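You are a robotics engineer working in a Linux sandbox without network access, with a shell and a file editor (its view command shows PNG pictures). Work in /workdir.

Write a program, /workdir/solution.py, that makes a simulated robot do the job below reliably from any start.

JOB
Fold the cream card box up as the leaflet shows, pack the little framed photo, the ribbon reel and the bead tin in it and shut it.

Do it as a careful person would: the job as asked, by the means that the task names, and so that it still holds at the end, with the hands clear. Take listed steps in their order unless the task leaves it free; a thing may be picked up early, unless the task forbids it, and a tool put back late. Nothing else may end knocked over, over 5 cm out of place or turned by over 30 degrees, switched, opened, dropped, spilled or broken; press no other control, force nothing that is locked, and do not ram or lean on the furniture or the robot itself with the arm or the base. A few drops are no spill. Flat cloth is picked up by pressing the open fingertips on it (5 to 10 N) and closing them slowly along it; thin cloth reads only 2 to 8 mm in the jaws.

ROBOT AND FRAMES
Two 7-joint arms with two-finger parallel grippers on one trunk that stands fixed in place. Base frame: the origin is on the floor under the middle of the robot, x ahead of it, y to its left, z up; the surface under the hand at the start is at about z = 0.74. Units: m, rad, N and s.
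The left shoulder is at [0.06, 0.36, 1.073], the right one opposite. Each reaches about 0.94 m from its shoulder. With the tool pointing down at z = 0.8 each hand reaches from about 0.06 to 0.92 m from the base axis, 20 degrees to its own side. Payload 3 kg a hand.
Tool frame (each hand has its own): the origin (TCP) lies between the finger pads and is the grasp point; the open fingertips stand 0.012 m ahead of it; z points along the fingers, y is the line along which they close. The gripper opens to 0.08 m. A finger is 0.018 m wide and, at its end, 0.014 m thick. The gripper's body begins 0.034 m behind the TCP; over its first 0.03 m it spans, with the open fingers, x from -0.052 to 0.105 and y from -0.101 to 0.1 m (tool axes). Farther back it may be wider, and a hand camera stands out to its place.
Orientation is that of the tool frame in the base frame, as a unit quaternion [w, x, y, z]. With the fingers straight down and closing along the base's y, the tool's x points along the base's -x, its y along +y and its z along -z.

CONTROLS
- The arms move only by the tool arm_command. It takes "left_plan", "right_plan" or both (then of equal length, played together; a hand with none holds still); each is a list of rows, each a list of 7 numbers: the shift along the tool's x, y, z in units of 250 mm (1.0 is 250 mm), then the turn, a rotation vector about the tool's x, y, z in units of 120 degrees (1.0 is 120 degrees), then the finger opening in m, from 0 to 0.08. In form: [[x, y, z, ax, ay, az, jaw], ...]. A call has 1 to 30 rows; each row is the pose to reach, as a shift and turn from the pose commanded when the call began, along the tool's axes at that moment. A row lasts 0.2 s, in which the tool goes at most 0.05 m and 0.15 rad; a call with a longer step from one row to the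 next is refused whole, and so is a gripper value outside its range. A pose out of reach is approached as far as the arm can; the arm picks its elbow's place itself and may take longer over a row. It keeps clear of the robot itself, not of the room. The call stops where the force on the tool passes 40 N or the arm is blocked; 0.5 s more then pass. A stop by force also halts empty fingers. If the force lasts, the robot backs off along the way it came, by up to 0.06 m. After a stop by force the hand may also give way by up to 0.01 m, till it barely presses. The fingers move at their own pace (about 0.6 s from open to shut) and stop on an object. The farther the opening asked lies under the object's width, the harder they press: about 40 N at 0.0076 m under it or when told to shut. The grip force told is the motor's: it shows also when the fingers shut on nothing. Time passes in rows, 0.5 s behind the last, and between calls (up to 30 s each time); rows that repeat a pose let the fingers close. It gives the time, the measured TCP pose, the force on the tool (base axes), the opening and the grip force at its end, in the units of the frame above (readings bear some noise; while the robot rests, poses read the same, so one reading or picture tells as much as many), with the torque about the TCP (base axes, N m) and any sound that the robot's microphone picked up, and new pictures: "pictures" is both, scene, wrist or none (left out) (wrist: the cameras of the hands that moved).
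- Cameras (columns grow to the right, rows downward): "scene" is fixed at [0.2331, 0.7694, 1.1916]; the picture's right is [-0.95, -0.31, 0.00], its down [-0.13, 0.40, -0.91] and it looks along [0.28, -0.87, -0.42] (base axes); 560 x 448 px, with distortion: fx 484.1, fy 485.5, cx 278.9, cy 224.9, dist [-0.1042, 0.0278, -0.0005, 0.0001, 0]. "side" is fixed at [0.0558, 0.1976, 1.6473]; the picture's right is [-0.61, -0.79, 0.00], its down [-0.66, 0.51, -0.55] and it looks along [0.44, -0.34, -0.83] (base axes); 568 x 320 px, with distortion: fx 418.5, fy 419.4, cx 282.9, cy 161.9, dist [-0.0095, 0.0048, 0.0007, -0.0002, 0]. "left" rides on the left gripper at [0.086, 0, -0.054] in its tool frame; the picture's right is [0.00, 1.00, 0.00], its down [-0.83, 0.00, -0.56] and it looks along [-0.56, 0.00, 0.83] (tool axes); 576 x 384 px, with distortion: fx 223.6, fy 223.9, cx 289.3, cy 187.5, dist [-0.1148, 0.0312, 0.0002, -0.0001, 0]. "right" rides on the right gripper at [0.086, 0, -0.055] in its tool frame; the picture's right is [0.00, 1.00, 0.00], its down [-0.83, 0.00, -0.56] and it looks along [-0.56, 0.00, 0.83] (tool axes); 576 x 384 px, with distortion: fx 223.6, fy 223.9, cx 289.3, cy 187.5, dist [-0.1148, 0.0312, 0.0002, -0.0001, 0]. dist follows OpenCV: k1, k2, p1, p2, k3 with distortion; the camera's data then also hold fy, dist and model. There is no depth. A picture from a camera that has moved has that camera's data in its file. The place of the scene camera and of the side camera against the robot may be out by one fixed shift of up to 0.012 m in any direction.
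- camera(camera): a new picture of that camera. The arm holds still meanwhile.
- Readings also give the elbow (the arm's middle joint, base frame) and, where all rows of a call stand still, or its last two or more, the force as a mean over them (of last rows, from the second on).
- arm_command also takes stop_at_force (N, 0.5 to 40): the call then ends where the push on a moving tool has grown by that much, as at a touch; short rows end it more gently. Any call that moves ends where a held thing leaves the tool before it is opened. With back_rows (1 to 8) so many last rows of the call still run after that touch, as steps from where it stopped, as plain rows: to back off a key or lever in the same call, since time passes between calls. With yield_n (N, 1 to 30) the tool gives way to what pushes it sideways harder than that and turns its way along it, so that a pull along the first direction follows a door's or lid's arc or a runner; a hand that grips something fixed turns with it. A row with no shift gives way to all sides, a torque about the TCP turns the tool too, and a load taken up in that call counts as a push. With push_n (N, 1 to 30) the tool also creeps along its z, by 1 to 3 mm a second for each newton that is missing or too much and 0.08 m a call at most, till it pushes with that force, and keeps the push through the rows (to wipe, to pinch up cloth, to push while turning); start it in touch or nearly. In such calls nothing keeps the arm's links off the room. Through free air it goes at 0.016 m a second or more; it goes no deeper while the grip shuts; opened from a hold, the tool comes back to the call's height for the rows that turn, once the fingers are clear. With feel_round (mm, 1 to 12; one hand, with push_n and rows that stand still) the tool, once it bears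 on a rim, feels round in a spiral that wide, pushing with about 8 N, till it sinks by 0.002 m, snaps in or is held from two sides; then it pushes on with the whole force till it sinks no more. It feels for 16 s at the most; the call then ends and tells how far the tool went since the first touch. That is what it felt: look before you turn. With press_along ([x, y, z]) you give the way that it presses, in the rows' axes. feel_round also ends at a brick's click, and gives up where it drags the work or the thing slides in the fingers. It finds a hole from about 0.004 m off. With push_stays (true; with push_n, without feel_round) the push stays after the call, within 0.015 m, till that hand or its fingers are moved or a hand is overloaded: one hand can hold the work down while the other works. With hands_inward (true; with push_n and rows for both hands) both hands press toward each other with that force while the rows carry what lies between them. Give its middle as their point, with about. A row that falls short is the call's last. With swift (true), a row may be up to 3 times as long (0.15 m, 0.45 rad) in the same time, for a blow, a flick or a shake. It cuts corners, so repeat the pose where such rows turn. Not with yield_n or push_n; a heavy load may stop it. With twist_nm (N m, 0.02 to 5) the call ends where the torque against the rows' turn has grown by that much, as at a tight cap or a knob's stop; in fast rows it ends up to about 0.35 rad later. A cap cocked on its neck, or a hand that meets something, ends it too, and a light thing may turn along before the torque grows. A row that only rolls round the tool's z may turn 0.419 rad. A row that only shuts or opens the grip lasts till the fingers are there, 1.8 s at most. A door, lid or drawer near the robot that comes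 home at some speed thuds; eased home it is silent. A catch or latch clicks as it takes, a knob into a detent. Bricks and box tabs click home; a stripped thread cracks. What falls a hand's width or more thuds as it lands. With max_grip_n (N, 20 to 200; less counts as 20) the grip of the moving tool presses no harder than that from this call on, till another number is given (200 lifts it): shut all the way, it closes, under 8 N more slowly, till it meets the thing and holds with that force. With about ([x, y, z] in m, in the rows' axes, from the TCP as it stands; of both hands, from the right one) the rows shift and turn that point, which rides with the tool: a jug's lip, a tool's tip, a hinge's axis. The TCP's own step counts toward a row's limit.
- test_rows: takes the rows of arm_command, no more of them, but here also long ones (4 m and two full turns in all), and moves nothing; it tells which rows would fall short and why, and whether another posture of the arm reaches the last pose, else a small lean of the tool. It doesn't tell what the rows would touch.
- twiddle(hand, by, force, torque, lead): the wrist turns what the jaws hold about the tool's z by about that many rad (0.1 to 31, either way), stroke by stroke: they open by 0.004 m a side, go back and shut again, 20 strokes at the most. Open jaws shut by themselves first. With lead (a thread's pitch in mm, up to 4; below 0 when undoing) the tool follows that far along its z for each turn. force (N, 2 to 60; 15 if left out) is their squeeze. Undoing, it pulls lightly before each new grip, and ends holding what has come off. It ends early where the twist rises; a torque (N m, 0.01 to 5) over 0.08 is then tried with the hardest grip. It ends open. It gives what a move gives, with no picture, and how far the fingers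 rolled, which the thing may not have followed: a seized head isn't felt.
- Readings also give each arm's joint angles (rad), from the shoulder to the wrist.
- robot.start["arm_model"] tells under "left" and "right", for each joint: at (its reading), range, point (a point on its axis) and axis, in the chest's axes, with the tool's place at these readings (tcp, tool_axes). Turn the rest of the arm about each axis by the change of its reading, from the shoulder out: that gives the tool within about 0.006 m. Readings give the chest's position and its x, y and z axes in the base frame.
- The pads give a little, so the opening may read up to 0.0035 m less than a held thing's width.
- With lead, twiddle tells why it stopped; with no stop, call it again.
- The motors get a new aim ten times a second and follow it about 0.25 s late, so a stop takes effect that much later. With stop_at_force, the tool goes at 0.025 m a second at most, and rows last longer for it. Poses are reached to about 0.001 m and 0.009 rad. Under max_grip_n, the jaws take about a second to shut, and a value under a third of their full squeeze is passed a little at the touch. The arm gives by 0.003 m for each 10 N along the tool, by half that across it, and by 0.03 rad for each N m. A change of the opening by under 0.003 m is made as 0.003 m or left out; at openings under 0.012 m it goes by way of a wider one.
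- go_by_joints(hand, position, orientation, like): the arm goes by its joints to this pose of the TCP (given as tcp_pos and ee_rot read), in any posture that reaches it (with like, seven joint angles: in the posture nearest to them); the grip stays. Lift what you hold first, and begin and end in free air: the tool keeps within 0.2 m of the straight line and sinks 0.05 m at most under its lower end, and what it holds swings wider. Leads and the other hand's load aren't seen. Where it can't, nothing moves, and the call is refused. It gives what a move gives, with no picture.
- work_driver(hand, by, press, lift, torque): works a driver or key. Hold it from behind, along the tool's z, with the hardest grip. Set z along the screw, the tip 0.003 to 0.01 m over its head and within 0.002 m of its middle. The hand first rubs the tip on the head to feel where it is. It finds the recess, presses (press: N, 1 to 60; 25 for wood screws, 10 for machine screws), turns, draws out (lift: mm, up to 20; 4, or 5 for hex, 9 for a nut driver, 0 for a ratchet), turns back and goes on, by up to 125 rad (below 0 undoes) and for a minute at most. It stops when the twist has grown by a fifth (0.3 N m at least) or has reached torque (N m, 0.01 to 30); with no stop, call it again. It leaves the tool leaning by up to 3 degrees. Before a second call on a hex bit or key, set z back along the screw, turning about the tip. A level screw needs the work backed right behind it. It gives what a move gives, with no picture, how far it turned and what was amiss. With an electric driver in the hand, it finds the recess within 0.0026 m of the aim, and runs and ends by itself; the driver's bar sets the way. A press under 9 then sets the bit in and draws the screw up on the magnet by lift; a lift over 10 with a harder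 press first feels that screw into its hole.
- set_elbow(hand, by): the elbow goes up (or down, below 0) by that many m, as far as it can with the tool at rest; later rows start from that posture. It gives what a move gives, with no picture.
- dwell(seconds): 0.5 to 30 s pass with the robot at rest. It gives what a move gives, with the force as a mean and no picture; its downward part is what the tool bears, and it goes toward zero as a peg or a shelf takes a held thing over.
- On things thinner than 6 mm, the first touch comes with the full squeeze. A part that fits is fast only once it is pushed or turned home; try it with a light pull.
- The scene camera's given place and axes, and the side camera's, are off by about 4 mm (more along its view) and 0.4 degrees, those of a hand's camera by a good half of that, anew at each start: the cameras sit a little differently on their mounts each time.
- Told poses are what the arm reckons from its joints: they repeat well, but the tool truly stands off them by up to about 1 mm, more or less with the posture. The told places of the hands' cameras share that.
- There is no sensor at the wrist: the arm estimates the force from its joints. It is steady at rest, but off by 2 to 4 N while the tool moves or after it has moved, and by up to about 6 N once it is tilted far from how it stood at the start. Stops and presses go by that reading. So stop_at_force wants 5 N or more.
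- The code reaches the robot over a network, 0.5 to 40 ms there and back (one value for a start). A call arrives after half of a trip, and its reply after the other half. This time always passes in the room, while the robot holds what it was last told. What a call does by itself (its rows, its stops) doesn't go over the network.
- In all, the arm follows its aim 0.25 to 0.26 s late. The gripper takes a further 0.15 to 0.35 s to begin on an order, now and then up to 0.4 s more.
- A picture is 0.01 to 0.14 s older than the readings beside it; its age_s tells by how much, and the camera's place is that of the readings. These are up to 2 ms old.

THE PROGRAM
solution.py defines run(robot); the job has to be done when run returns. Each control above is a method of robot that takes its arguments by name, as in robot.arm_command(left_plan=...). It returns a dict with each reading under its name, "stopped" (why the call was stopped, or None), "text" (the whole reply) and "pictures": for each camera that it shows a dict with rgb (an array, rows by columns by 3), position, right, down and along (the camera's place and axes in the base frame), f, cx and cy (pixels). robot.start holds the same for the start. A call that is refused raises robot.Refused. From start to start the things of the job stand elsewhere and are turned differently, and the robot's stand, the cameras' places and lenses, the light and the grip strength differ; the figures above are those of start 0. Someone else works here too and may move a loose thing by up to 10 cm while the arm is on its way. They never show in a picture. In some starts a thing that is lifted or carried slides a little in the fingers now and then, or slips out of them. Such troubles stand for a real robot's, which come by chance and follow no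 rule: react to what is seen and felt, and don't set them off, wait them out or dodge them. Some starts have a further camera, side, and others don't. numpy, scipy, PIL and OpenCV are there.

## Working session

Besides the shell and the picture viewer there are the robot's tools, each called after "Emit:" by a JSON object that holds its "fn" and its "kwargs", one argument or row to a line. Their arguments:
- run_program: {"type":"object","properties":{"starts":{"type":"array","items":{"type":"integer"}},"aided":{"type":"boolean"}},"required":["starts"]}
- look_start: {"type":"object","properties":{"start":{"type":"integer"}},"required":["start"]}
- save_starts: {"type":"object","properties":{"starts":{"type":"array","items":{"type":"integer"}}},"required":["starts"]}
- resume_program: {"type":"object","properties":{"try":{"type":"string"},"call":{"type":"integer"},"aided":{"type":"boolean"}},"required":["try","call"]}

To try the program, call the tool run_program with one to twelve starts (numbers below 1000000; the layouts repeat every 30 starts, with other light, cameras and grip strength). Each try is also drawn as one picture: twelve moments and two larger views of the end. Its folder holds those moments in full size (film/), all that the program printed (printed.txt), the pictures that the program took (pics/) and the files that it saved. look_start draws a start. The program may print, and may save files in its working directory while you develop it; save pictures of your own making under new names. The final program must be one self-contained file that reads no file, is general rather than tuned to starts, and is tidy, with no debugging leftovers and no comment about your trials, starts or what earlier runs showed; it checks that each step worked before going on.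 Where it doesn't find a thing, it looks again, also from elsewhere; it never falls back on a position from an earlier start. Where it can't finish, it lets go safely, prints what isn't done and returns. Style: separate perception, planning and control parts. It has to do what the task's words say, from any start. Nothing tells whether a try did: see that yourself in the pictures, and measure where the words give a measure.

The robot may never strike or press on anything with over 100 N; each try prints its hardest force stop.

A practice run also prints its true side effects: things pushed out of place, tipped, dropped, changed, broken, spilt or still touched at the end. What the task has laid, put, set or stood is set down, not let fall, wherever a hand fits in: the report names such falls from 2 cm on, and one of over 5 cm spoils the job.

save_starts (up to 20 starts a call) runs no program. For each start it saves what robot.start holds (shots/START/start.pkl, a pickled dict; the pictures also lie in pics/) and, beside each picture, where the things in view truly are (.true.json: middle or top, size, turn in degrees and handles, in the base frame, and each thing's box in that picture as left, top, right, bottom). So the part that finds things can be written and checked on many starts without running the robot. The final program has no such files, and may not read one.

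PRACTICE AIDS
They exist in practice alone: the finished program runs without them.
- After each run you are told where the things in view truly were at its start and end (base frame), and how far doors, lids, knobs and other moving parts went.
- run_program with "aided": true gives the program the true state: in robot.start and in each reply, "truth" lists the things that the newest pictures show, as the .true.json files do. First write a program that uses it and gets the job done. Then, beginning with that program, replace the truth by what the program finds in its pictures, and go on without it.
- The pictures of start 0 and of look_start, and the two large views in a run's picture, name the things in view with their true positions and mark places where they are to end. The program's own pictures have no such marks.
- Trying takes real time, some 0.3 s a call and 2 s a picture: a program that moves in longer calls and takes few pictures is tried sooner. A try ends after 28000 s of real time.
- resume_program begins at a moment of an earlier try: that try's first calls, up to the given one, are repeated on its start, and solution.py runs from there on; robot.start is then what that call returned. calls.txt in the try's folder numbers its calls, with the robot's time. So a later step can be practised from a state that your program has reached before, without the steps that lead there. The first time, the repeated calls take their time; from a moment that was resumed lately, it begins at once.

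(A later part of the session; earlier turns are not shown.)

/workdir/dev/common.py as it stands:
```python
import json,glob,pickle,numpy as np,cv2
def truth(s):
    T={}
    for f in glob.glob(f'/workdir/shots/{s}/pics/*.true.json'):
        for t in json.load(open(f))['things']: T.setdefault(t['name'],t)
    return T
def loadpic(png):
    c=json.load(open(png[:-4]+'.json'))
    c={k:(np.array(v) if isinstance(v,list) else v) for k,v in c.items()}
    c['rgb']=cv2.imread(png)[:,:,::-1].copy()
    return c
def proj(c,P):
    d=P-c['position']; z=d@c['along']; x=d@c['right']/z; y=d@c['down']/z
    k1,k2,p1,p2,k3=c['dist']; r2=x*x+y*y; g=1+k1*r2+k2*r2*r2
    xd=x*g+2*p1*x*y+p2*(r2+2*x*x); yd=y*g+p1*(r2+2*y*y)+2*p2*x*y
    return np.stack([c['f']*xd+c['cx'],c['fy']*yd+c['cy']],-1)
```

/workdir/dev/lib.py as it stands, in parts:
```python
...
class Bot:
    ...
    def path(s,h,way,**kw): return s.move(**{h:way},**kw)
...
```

View /workdir/out/m1.png

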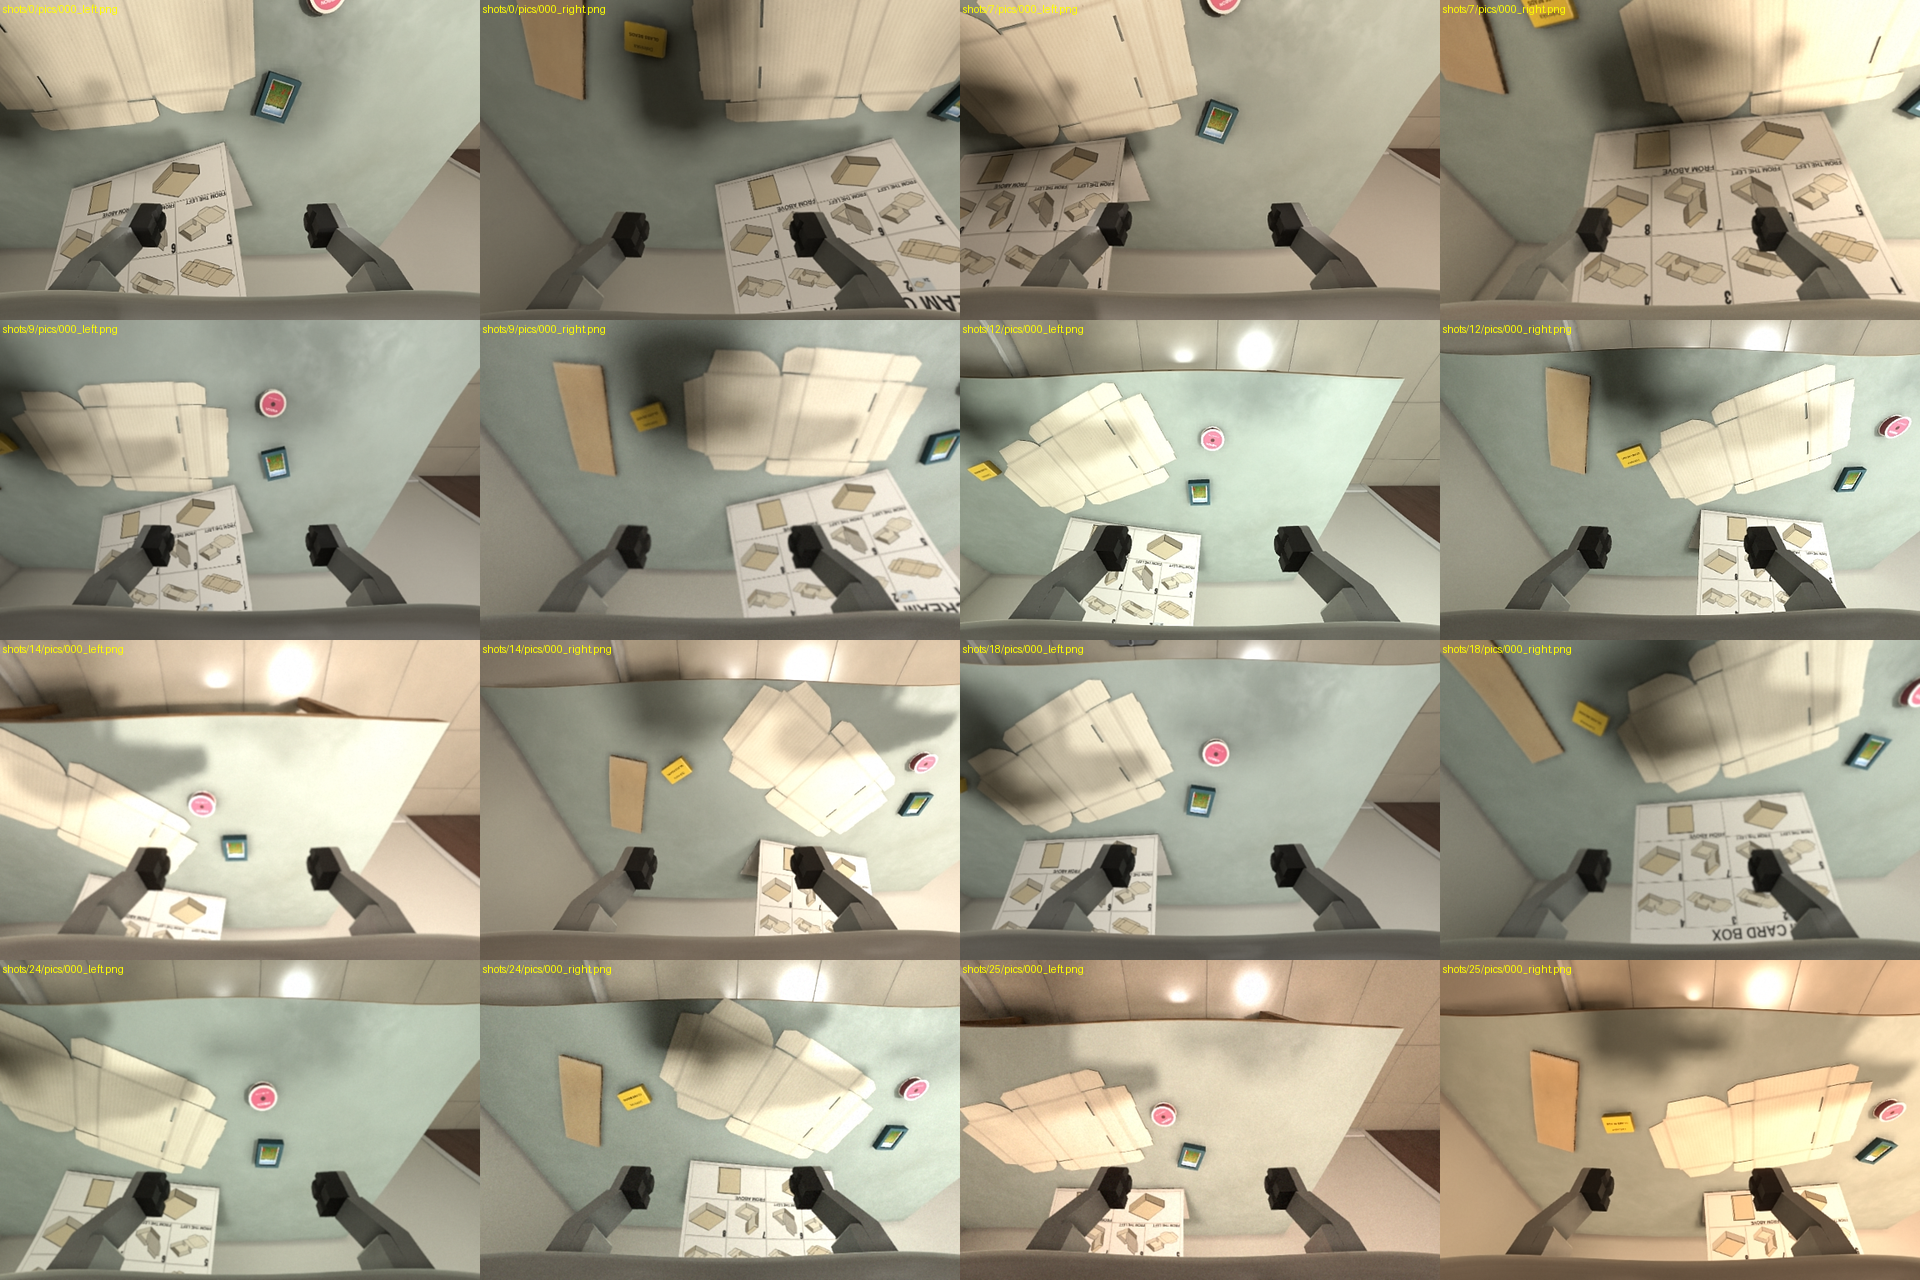

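```bash
cd /workdir; cat > dev/col.py <<'EOF'
import sys; sys.path.insert(0,'/workdir/dev')
from common import *
np.set_printoptions(precision=2,suppress=True,linewidth=200)
rng=np.random.default_rng(0)
tiles=[]
for s in range(30):
    T=truth(s); b=T['cream card box']; a=np.radians(b['yaw']); B=np.array([[np.cos(a),-np.sin(a),0],[np.sin(a),np.cos(a),0],[0,0,1]]); c0=np.array(b['centre'])
    for cam in ('left','right'):
        c=loadpic(f'/workdir/shots/{s}/pics/000_{cam}.png'); im=cv2.GaussianBlur(c['rgb'].astype(np.float32),(0,0),1)
        def samp(P):
            uv=proj(c,P); ok=(uv[:,0]>2)&(uv[:,0]<573)&(uv[:,1]>2)&(uv[:,1]<235)&(((P-c['position'])@c['along'])/np.linalg.norm(P-c['position'],axis=1)>0.5)
            return im[uv[ok,1].astype(int),uv[ok,0].astype(int)]+1
        card=samp(c0+np.c_[rng.uniform(-.075,.075,3000),rng.uniform(-.06,.26,3000),np.zeros(3000)]@B.T)
        L=np.log(im+4); rg=L[...,0]-L[...,1]; bg=L[...,2]-L[...,1]
        tab=np.median(im[30:230].reshape(-1,3),0)
        if s in (0,7,9,12,14,18,24,25): tiles.append(cv2.resize(np.clip((rg-np.median(rg[30:230]))*1000+80,0,255).astype(np.uint8),(480,320),interpolation=cv2.INTER_AREA))
        if len(card)>50 and cam=='left' or s in (14,12,24):
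            f=lambda x:np.percentile(x,[3,50,97])
            print(s,cam,round(c['f']),'tab',tab.round(),'%.2f %.2f'%(np.log(tab[0]/tab[1]),np.log(tab[2]/tab[1])),'card rg',f(np.log(card[:,0]/card[:,1])),'bg',f(np.log(card[:,2]/card[:,1])),'G',f(card[:,1]).round())
cv2.imwrite('/workdir/out/m1.png',np.concatenate([np.concatenate(tiles[i:i+4],1) for i in range(0,16,4)],0))
EOF
python3 dev/col.py
```

```text
0 left 224 tab [174. 174. 155.] 0.00 -0.12 card rg [0.07 0.07 0.08] bg [-0.17 -0.16 -0.16] G [173. 207. 220.]
1 left 224 tab [166. 174. 165.] -0.05 -0.06 card rg [0.04 0.06 0.06] bg [-0.14 -0.12 -0.1 ] G [150. 192. 227.]
2 left 224 tab [200. 209. 192.] -0.04 -0.09 card rg [-0.    0.02  0.04] bg [-0.19 -0.12 -0.06] G [ 97. 213. 256.]
3 left 224 tab [163. 153. 130.] 0.06 -0.17 card rg [0.1  0.11 0.12] bg [-0.22 -0.19 -0.18] G [133. 174. 204.]
4 left 224 tab [190. 188. 166.] 0.01 -0.12 card rg [0.06 0.08 0.11] bg [-0.21 -0.15 -0.13] G [105. 194. 239.]
5 left 224 tab [156. 157. 140.] -0.00 -0.12 card rg [0.07 0.08 0.09] bg [-0.19 -0.17 -0.16] G [140. 189. 206.]
6 left 224 tab [213. 237. 237.] -0.10 0.00 card rg [-0.03 -0.02  0.02] bg [-0.16 -0.06  0.  ] G [ 77. 164. 256.]
7 left 224 tab [172. 166. 145.] 0.03 -0.14 card rg [0.09 0.12 0.16] bg [-0.3  -0.19 -0.17] G [ 58. 168. 210.]
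8 left 224 tab [179. 166. 139.] 0.08 -0.17 card rg [0.13 0.16 0.17] bg [-0.25 -0.21 -0.19] G [119. 173. 204.]
9 left 224 tab [164. 168. 153.] -0.02 -0.09 card rg [0.05 0.06 0.08] bg [-0.19 -0.14 -0.13] G [102. 168. 217.]
10 left 224 tab [225. 220. 195.] 0.02 -0.12 card rg [0.09 0.1  0.11] bg [-0.19 -0.17 -0.16] G [174. 194. 223.]
11 left 224 tab [153. 154. 139.] -0.00 -0.10 card rg [0.06 0.07 0.11] bg [-0.26 -0.16 -0.15] G [ 63. 148. 198.]
12 left 224 tab [199. 209. 187.] -0.05 -0.11 card rg [-0.    0.02  0.04] bg [-0.17 -0.15 -0.1 ] G [212. 236. 256.]
12 right 224 tab [164. 162. 146.] 0.01 -0.11 card rg [-0.    0.04  0.05] bg [-0.16 -0.14 -0.08] G [212. 235. 256.]
13 left 224 tab [182. 183. 163.] -0.01 -0.12 card rg [0.05 0.07 0.08] bg [-0.17 -0.15 -0.14] G [187. 224. 243.]
14 left 224 tab [230. 209. 181.] 0.09 -0.15 card rg [-0.    0.05  0.09] bg [-0.16 -0.15 -0.03] G [197. 242. 256.]
14 right 224 tab [159. 155. 138.] 0.02 -0.12 card rg [-0.    0.02  0.09] bg [-0.16 -0.14 -0.01] G [200. 249. 256.]
15 left 224 tab [212. 193. 161.] 0.09 -0.18 card rg [0.07 0.17 0.18] bg [-0.25 -0.24 -0.18] G [147. 156. 239.]
16 left 224 tab [187. 189. 171.] -0.01 -0.10 card rg [0.06 0.07 0.07] bg [-0.15 -0.14 -0.13] G [182. 193. 236.]
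17 left 224 tab [149. 145. 130.] 0.03 -0.11 card rg [0.1  0.11 0.13] bg [-0.21 -0.17 -0.16] G [105. 177. 195.]
18 left 224 tab [176. 181. 166.] -0.03 -0.09 card rg [0.05 0.06 0.09] bg [-0.24 -0.15 -0.13] G [ 73. 170. 227.]
19 left 224 tab [178. 183. 165.] -0.02 -0.10 card rg [0.05 0.06 0.07] bg [-0.18 -0.16 -0.14] G [148. 205. 235.]
20 left 224 tab [207. 209. 187.] -0.01 -0.11 card rg [-0.    0.08  0.1 ] bg [-0.22 -0.17 -0.1 ] G [131. 208. 256.]
21 left 224 tab [172. 163. 147.] 0.06 -0.11 card rg [0.04 0.05 0.07] bg [-0.14 -0.12 -0.1 ] G [194. 217. 232.]
22 left 224 tab [182. 180. 160.] 0.01 -0.12 card rg [0.07 0.08 0.09] bg [-0.18 -0.17 -0.16] G [167. 178. 227.]
23 left 224 tab [179. 175. 152.] 0.02 -0.14 card rg [0.09 0.1  0.13] bg [-0.28 -0.19 -0.18] G [ 81. 176. 222.]
24 left 224 tab [177. 184. 163.] -0.04 -0.12 card rg [0.03 0.04 0.05] bg [-0.22 -0.17 -0.16] G [ 98. 184. 234.]
24 right 224 tab [179. 171. 153.] 0.04 -0.11 card rg [-0.    0.05  0.08] bg [-0.22 -0.15 -0.06] G [ 98. 213. 256.]
25 left 224 tab [206. 190. 162.] 0.08 -0.16 card rg [0.02 0.11 0.16] bg [-0.2  -0.19 -0.16] G [200. 228. 249.]
26 left 224 tab [157. 144. 124.] 0.08 -0.15 card rg [0.08 0.08 0.09] bg [-0.17 -0.16 -0.15] G [170. 207. 218.]
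27 left 224 tab [183. 184. 157.] -0.00 -0.16 card rg [0.06 0.07 0.08] bg [-0.23 -0.2  -0.2 ] G [152. 205. 230.]
28 left 224 tab [182. 184. 166.] -0.01 -0.10 card rg [0.03 0.07 0.1 ] bg [-0.23 -0.16 -0.14] G [ 94. 201. 248.]
29 left 224 tab [175. 181. 166.] -0.03 -0.09 card rg [0.03 0.04 0.05] bg [-0.18 -0.15 -0.14] G [127. 168. 222.]
```

View /workdir/out/m1.png

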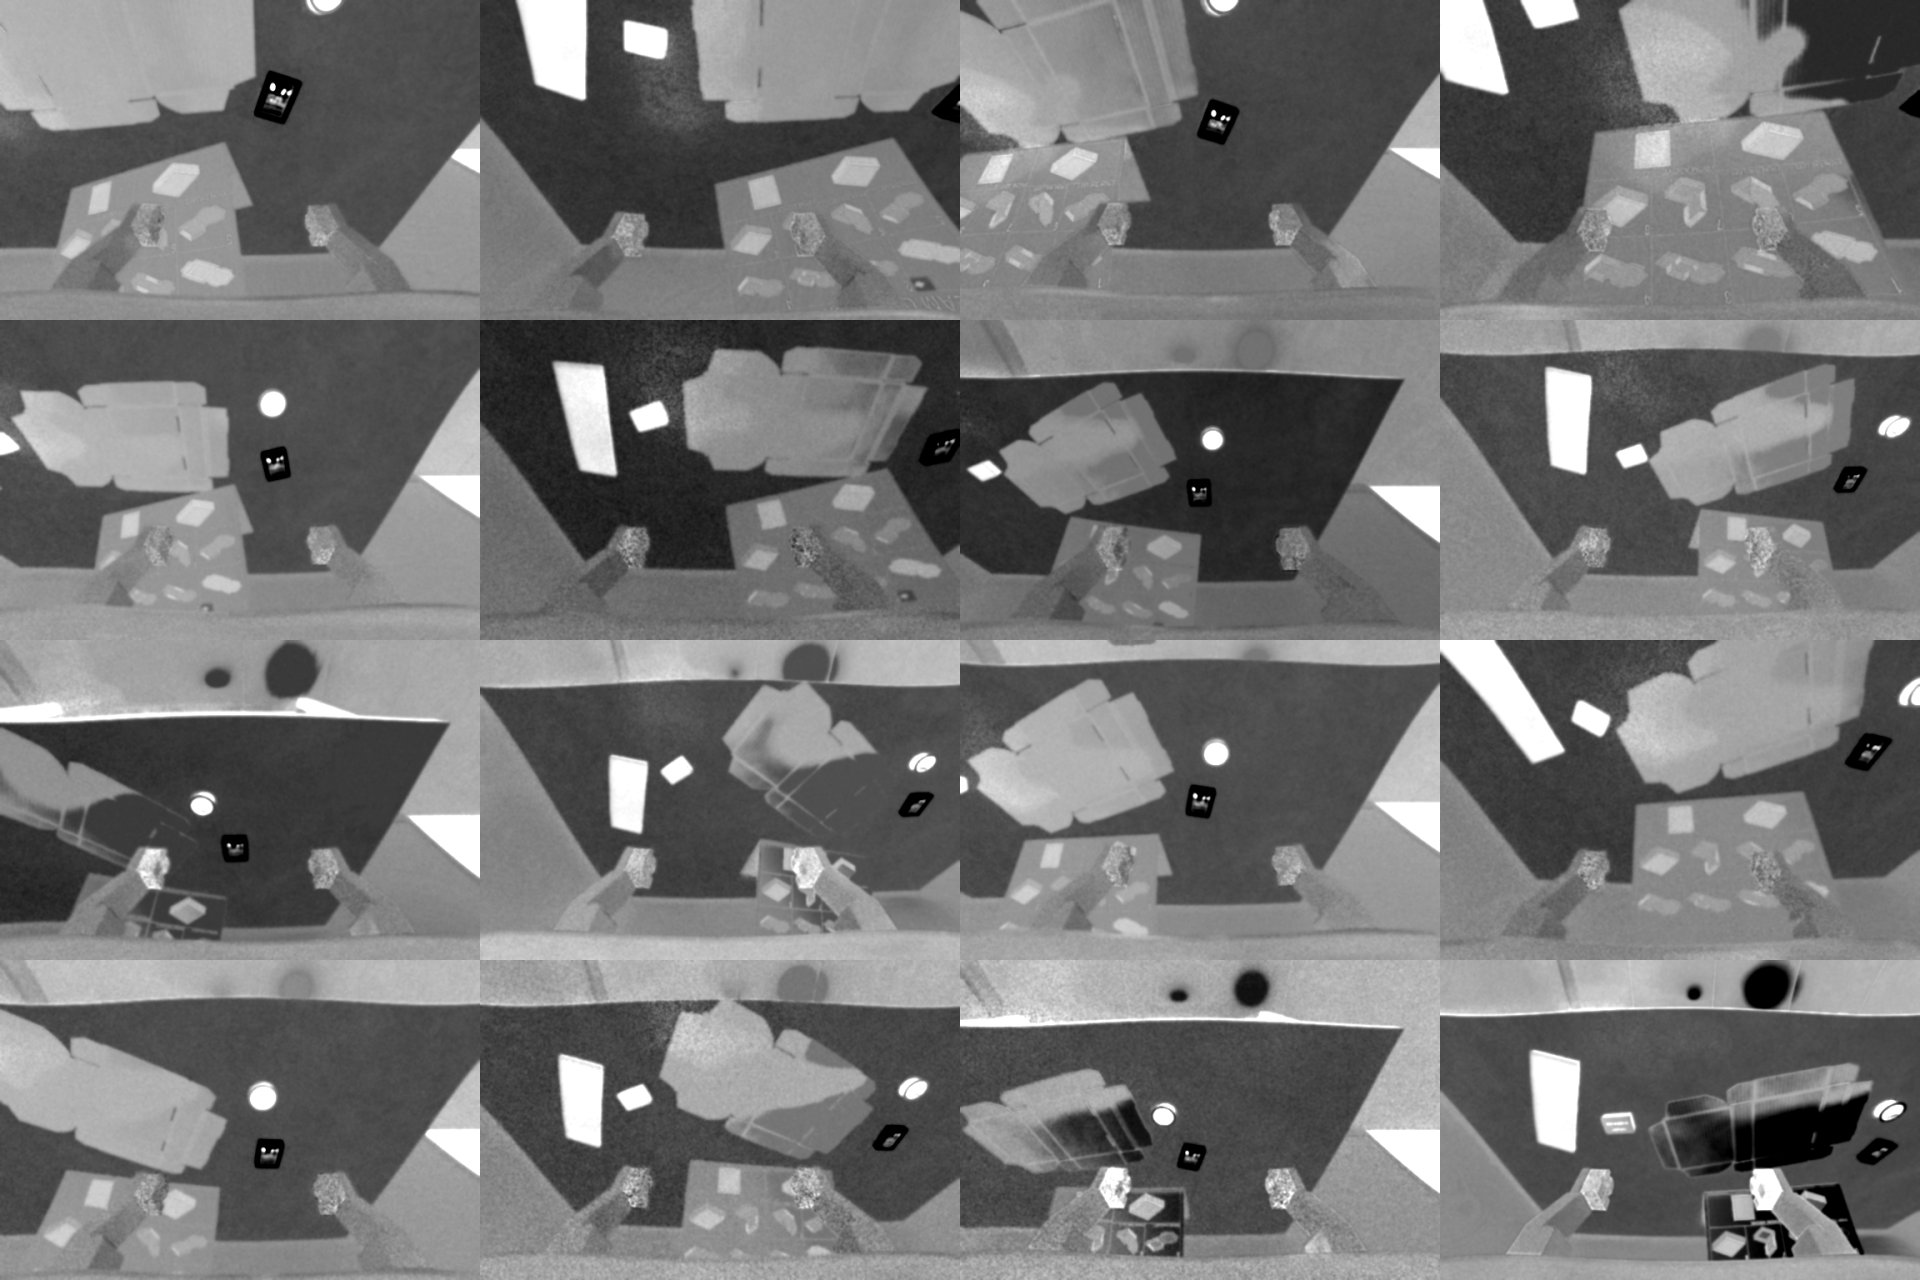

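```bash
cd /workdir; cat > dev/col2.py <<'EOF'
import sys; sys.path.insert(0,'/workdir/dev')
from common import *
np.set_printoptions(precision=2,suppress=True,linewidth=200)
tiles=[];pts={}
for s in range(30):
    T=truth(s)
    for cam,names in (('left',('little framed photo','ribbon reel')),('right',('bead tin',))):
        c=loadpic(f'/workdir/shots/{s}/pics/000_{cam}.png'); im=cv2.GaussianBlur(c['rgb'].astype(np.float32),(0,0),1)
        L=np.log(im+4); rg=L[...,0]-L[...,1]; bg=L[...,2]-L[...,1]
        h,e=np.histogram(rg[(im[...,0]<245)&(im[...,1]>80)],100,(-.25,.25)); h=np.convolve(h,[1,1,1,1,1],'same'); i=np.argmax(h>0.35*h.max()); i+=np.argmax(h[i:i+7]); r0=e[i]+.0025
        b0=np.median(bg[abs(rg-r0)<.015])
        for n in names:
            u,v=proj(c,np.array(T[n]['centre'])).round().astype(int)
            if 40<u<536 and 40<v<340:
                if s%3==0 or s in (14,25):
                    w=(slice(v-40,v+40),slice(u-40,u+40))
                    tiles.append(np.concatenate([c['rgb'][w],np.dstack([np.clip((rg[w]-r0)*300+128,0,255)]*3).astype(np.uint8),np.dstack([np.clip((bg[w]-b0)*200+160,0,255)]*3).astype(np.uint8)],0))
                pts.setdefault(n,[]).append([np.percentile(x[v-14:v+14,u-14:u+14],[10,50,90]) for x in (rg-r0,bg-b0)])
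for n,p in pts.items(): p=np.array(p); print(n,len(p),'\n',p.min(0).ravel(),'\n',np.median(p,0).ravel(),'\n',p.max(0).ravel())
tiles=tiles[:24]
while len(tiles)%12: tiles.append(tiles[0]*0)
m=np.concatenate([np.concatenate(tiles[i:i+12],1) for i in range(0,len(tiles),12)],0)
cv2.imwrite('/workdir/out/m1.png',cv2.resize(m,None,fx=1.7,fy=1.7,interpolation=cv2.INTER_CUBIC)[:,:,::-1])
print([t for t in truth(13).values() if 'base' in t['name'] or 'leaf' in t['name']],[t for t in truth(7).values() if 'leaf' in t['name']])
print({tuple(truth(s)[n]['size']) for s in range(30) for n in truth(s) if not n.startswith('cream card box ')})
EOF
python3 dev/col2.py
```

```text
little framed photo 30 
 [-0.33 -0.11  0.02 -0.71 -0.57  0.09] 
 [-0.29 -0.08  0.06 -0.65  0.    0.12] 
 [-0.21 -0.02  0.13 -0.46  0.06  0.14]
bead tin 26 
 [ 0.01  0.11  0.2  -1.1  -1.03 -0.95] 
 [ 0.17  0.23  0.25 -1.01 -0.95 -0.5 ] 
 [ 0.25  0.26  0.27 -0.97 -0.83 -0.02]
ribbon reel 26 
 [ 0.    0.21  0.45 -0.01  0.08  0.22] 
 [0.06 0.47 0.72 0.02 0.17 0.25] 
 [0.43 0.72 0.8  0.14 0.23 0.27]
[{'name': 'cardboard base', 'centre': [0.641, -0.364, 0.745], 'size': [0.106, 0.238, 0.01], 'yaw': 75.0, 'tilt': 0, 'foot_top_z': [0.74, 0.75], 'box': [111, 106, 196, 168]}] [{'name': 'gift box leaflet', 'centre': [0.748, -0.115, 0.873], 'size': [0.42, 0.193, 0.265], 'yaw': -84.0, 'tilt': 0, 'foot_top_z': [0.74, 1.005], 'box': [87, 102, 254, 290]}]
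{(0.062, 0.042, 0.018), (0.106, 0.238, 0.01), (0.173, 0.153, 0.003), (0.42, 0.193, 0.265), (0.054, 0.074, 0.017), (0.05, 0.05, 0.018)}
```

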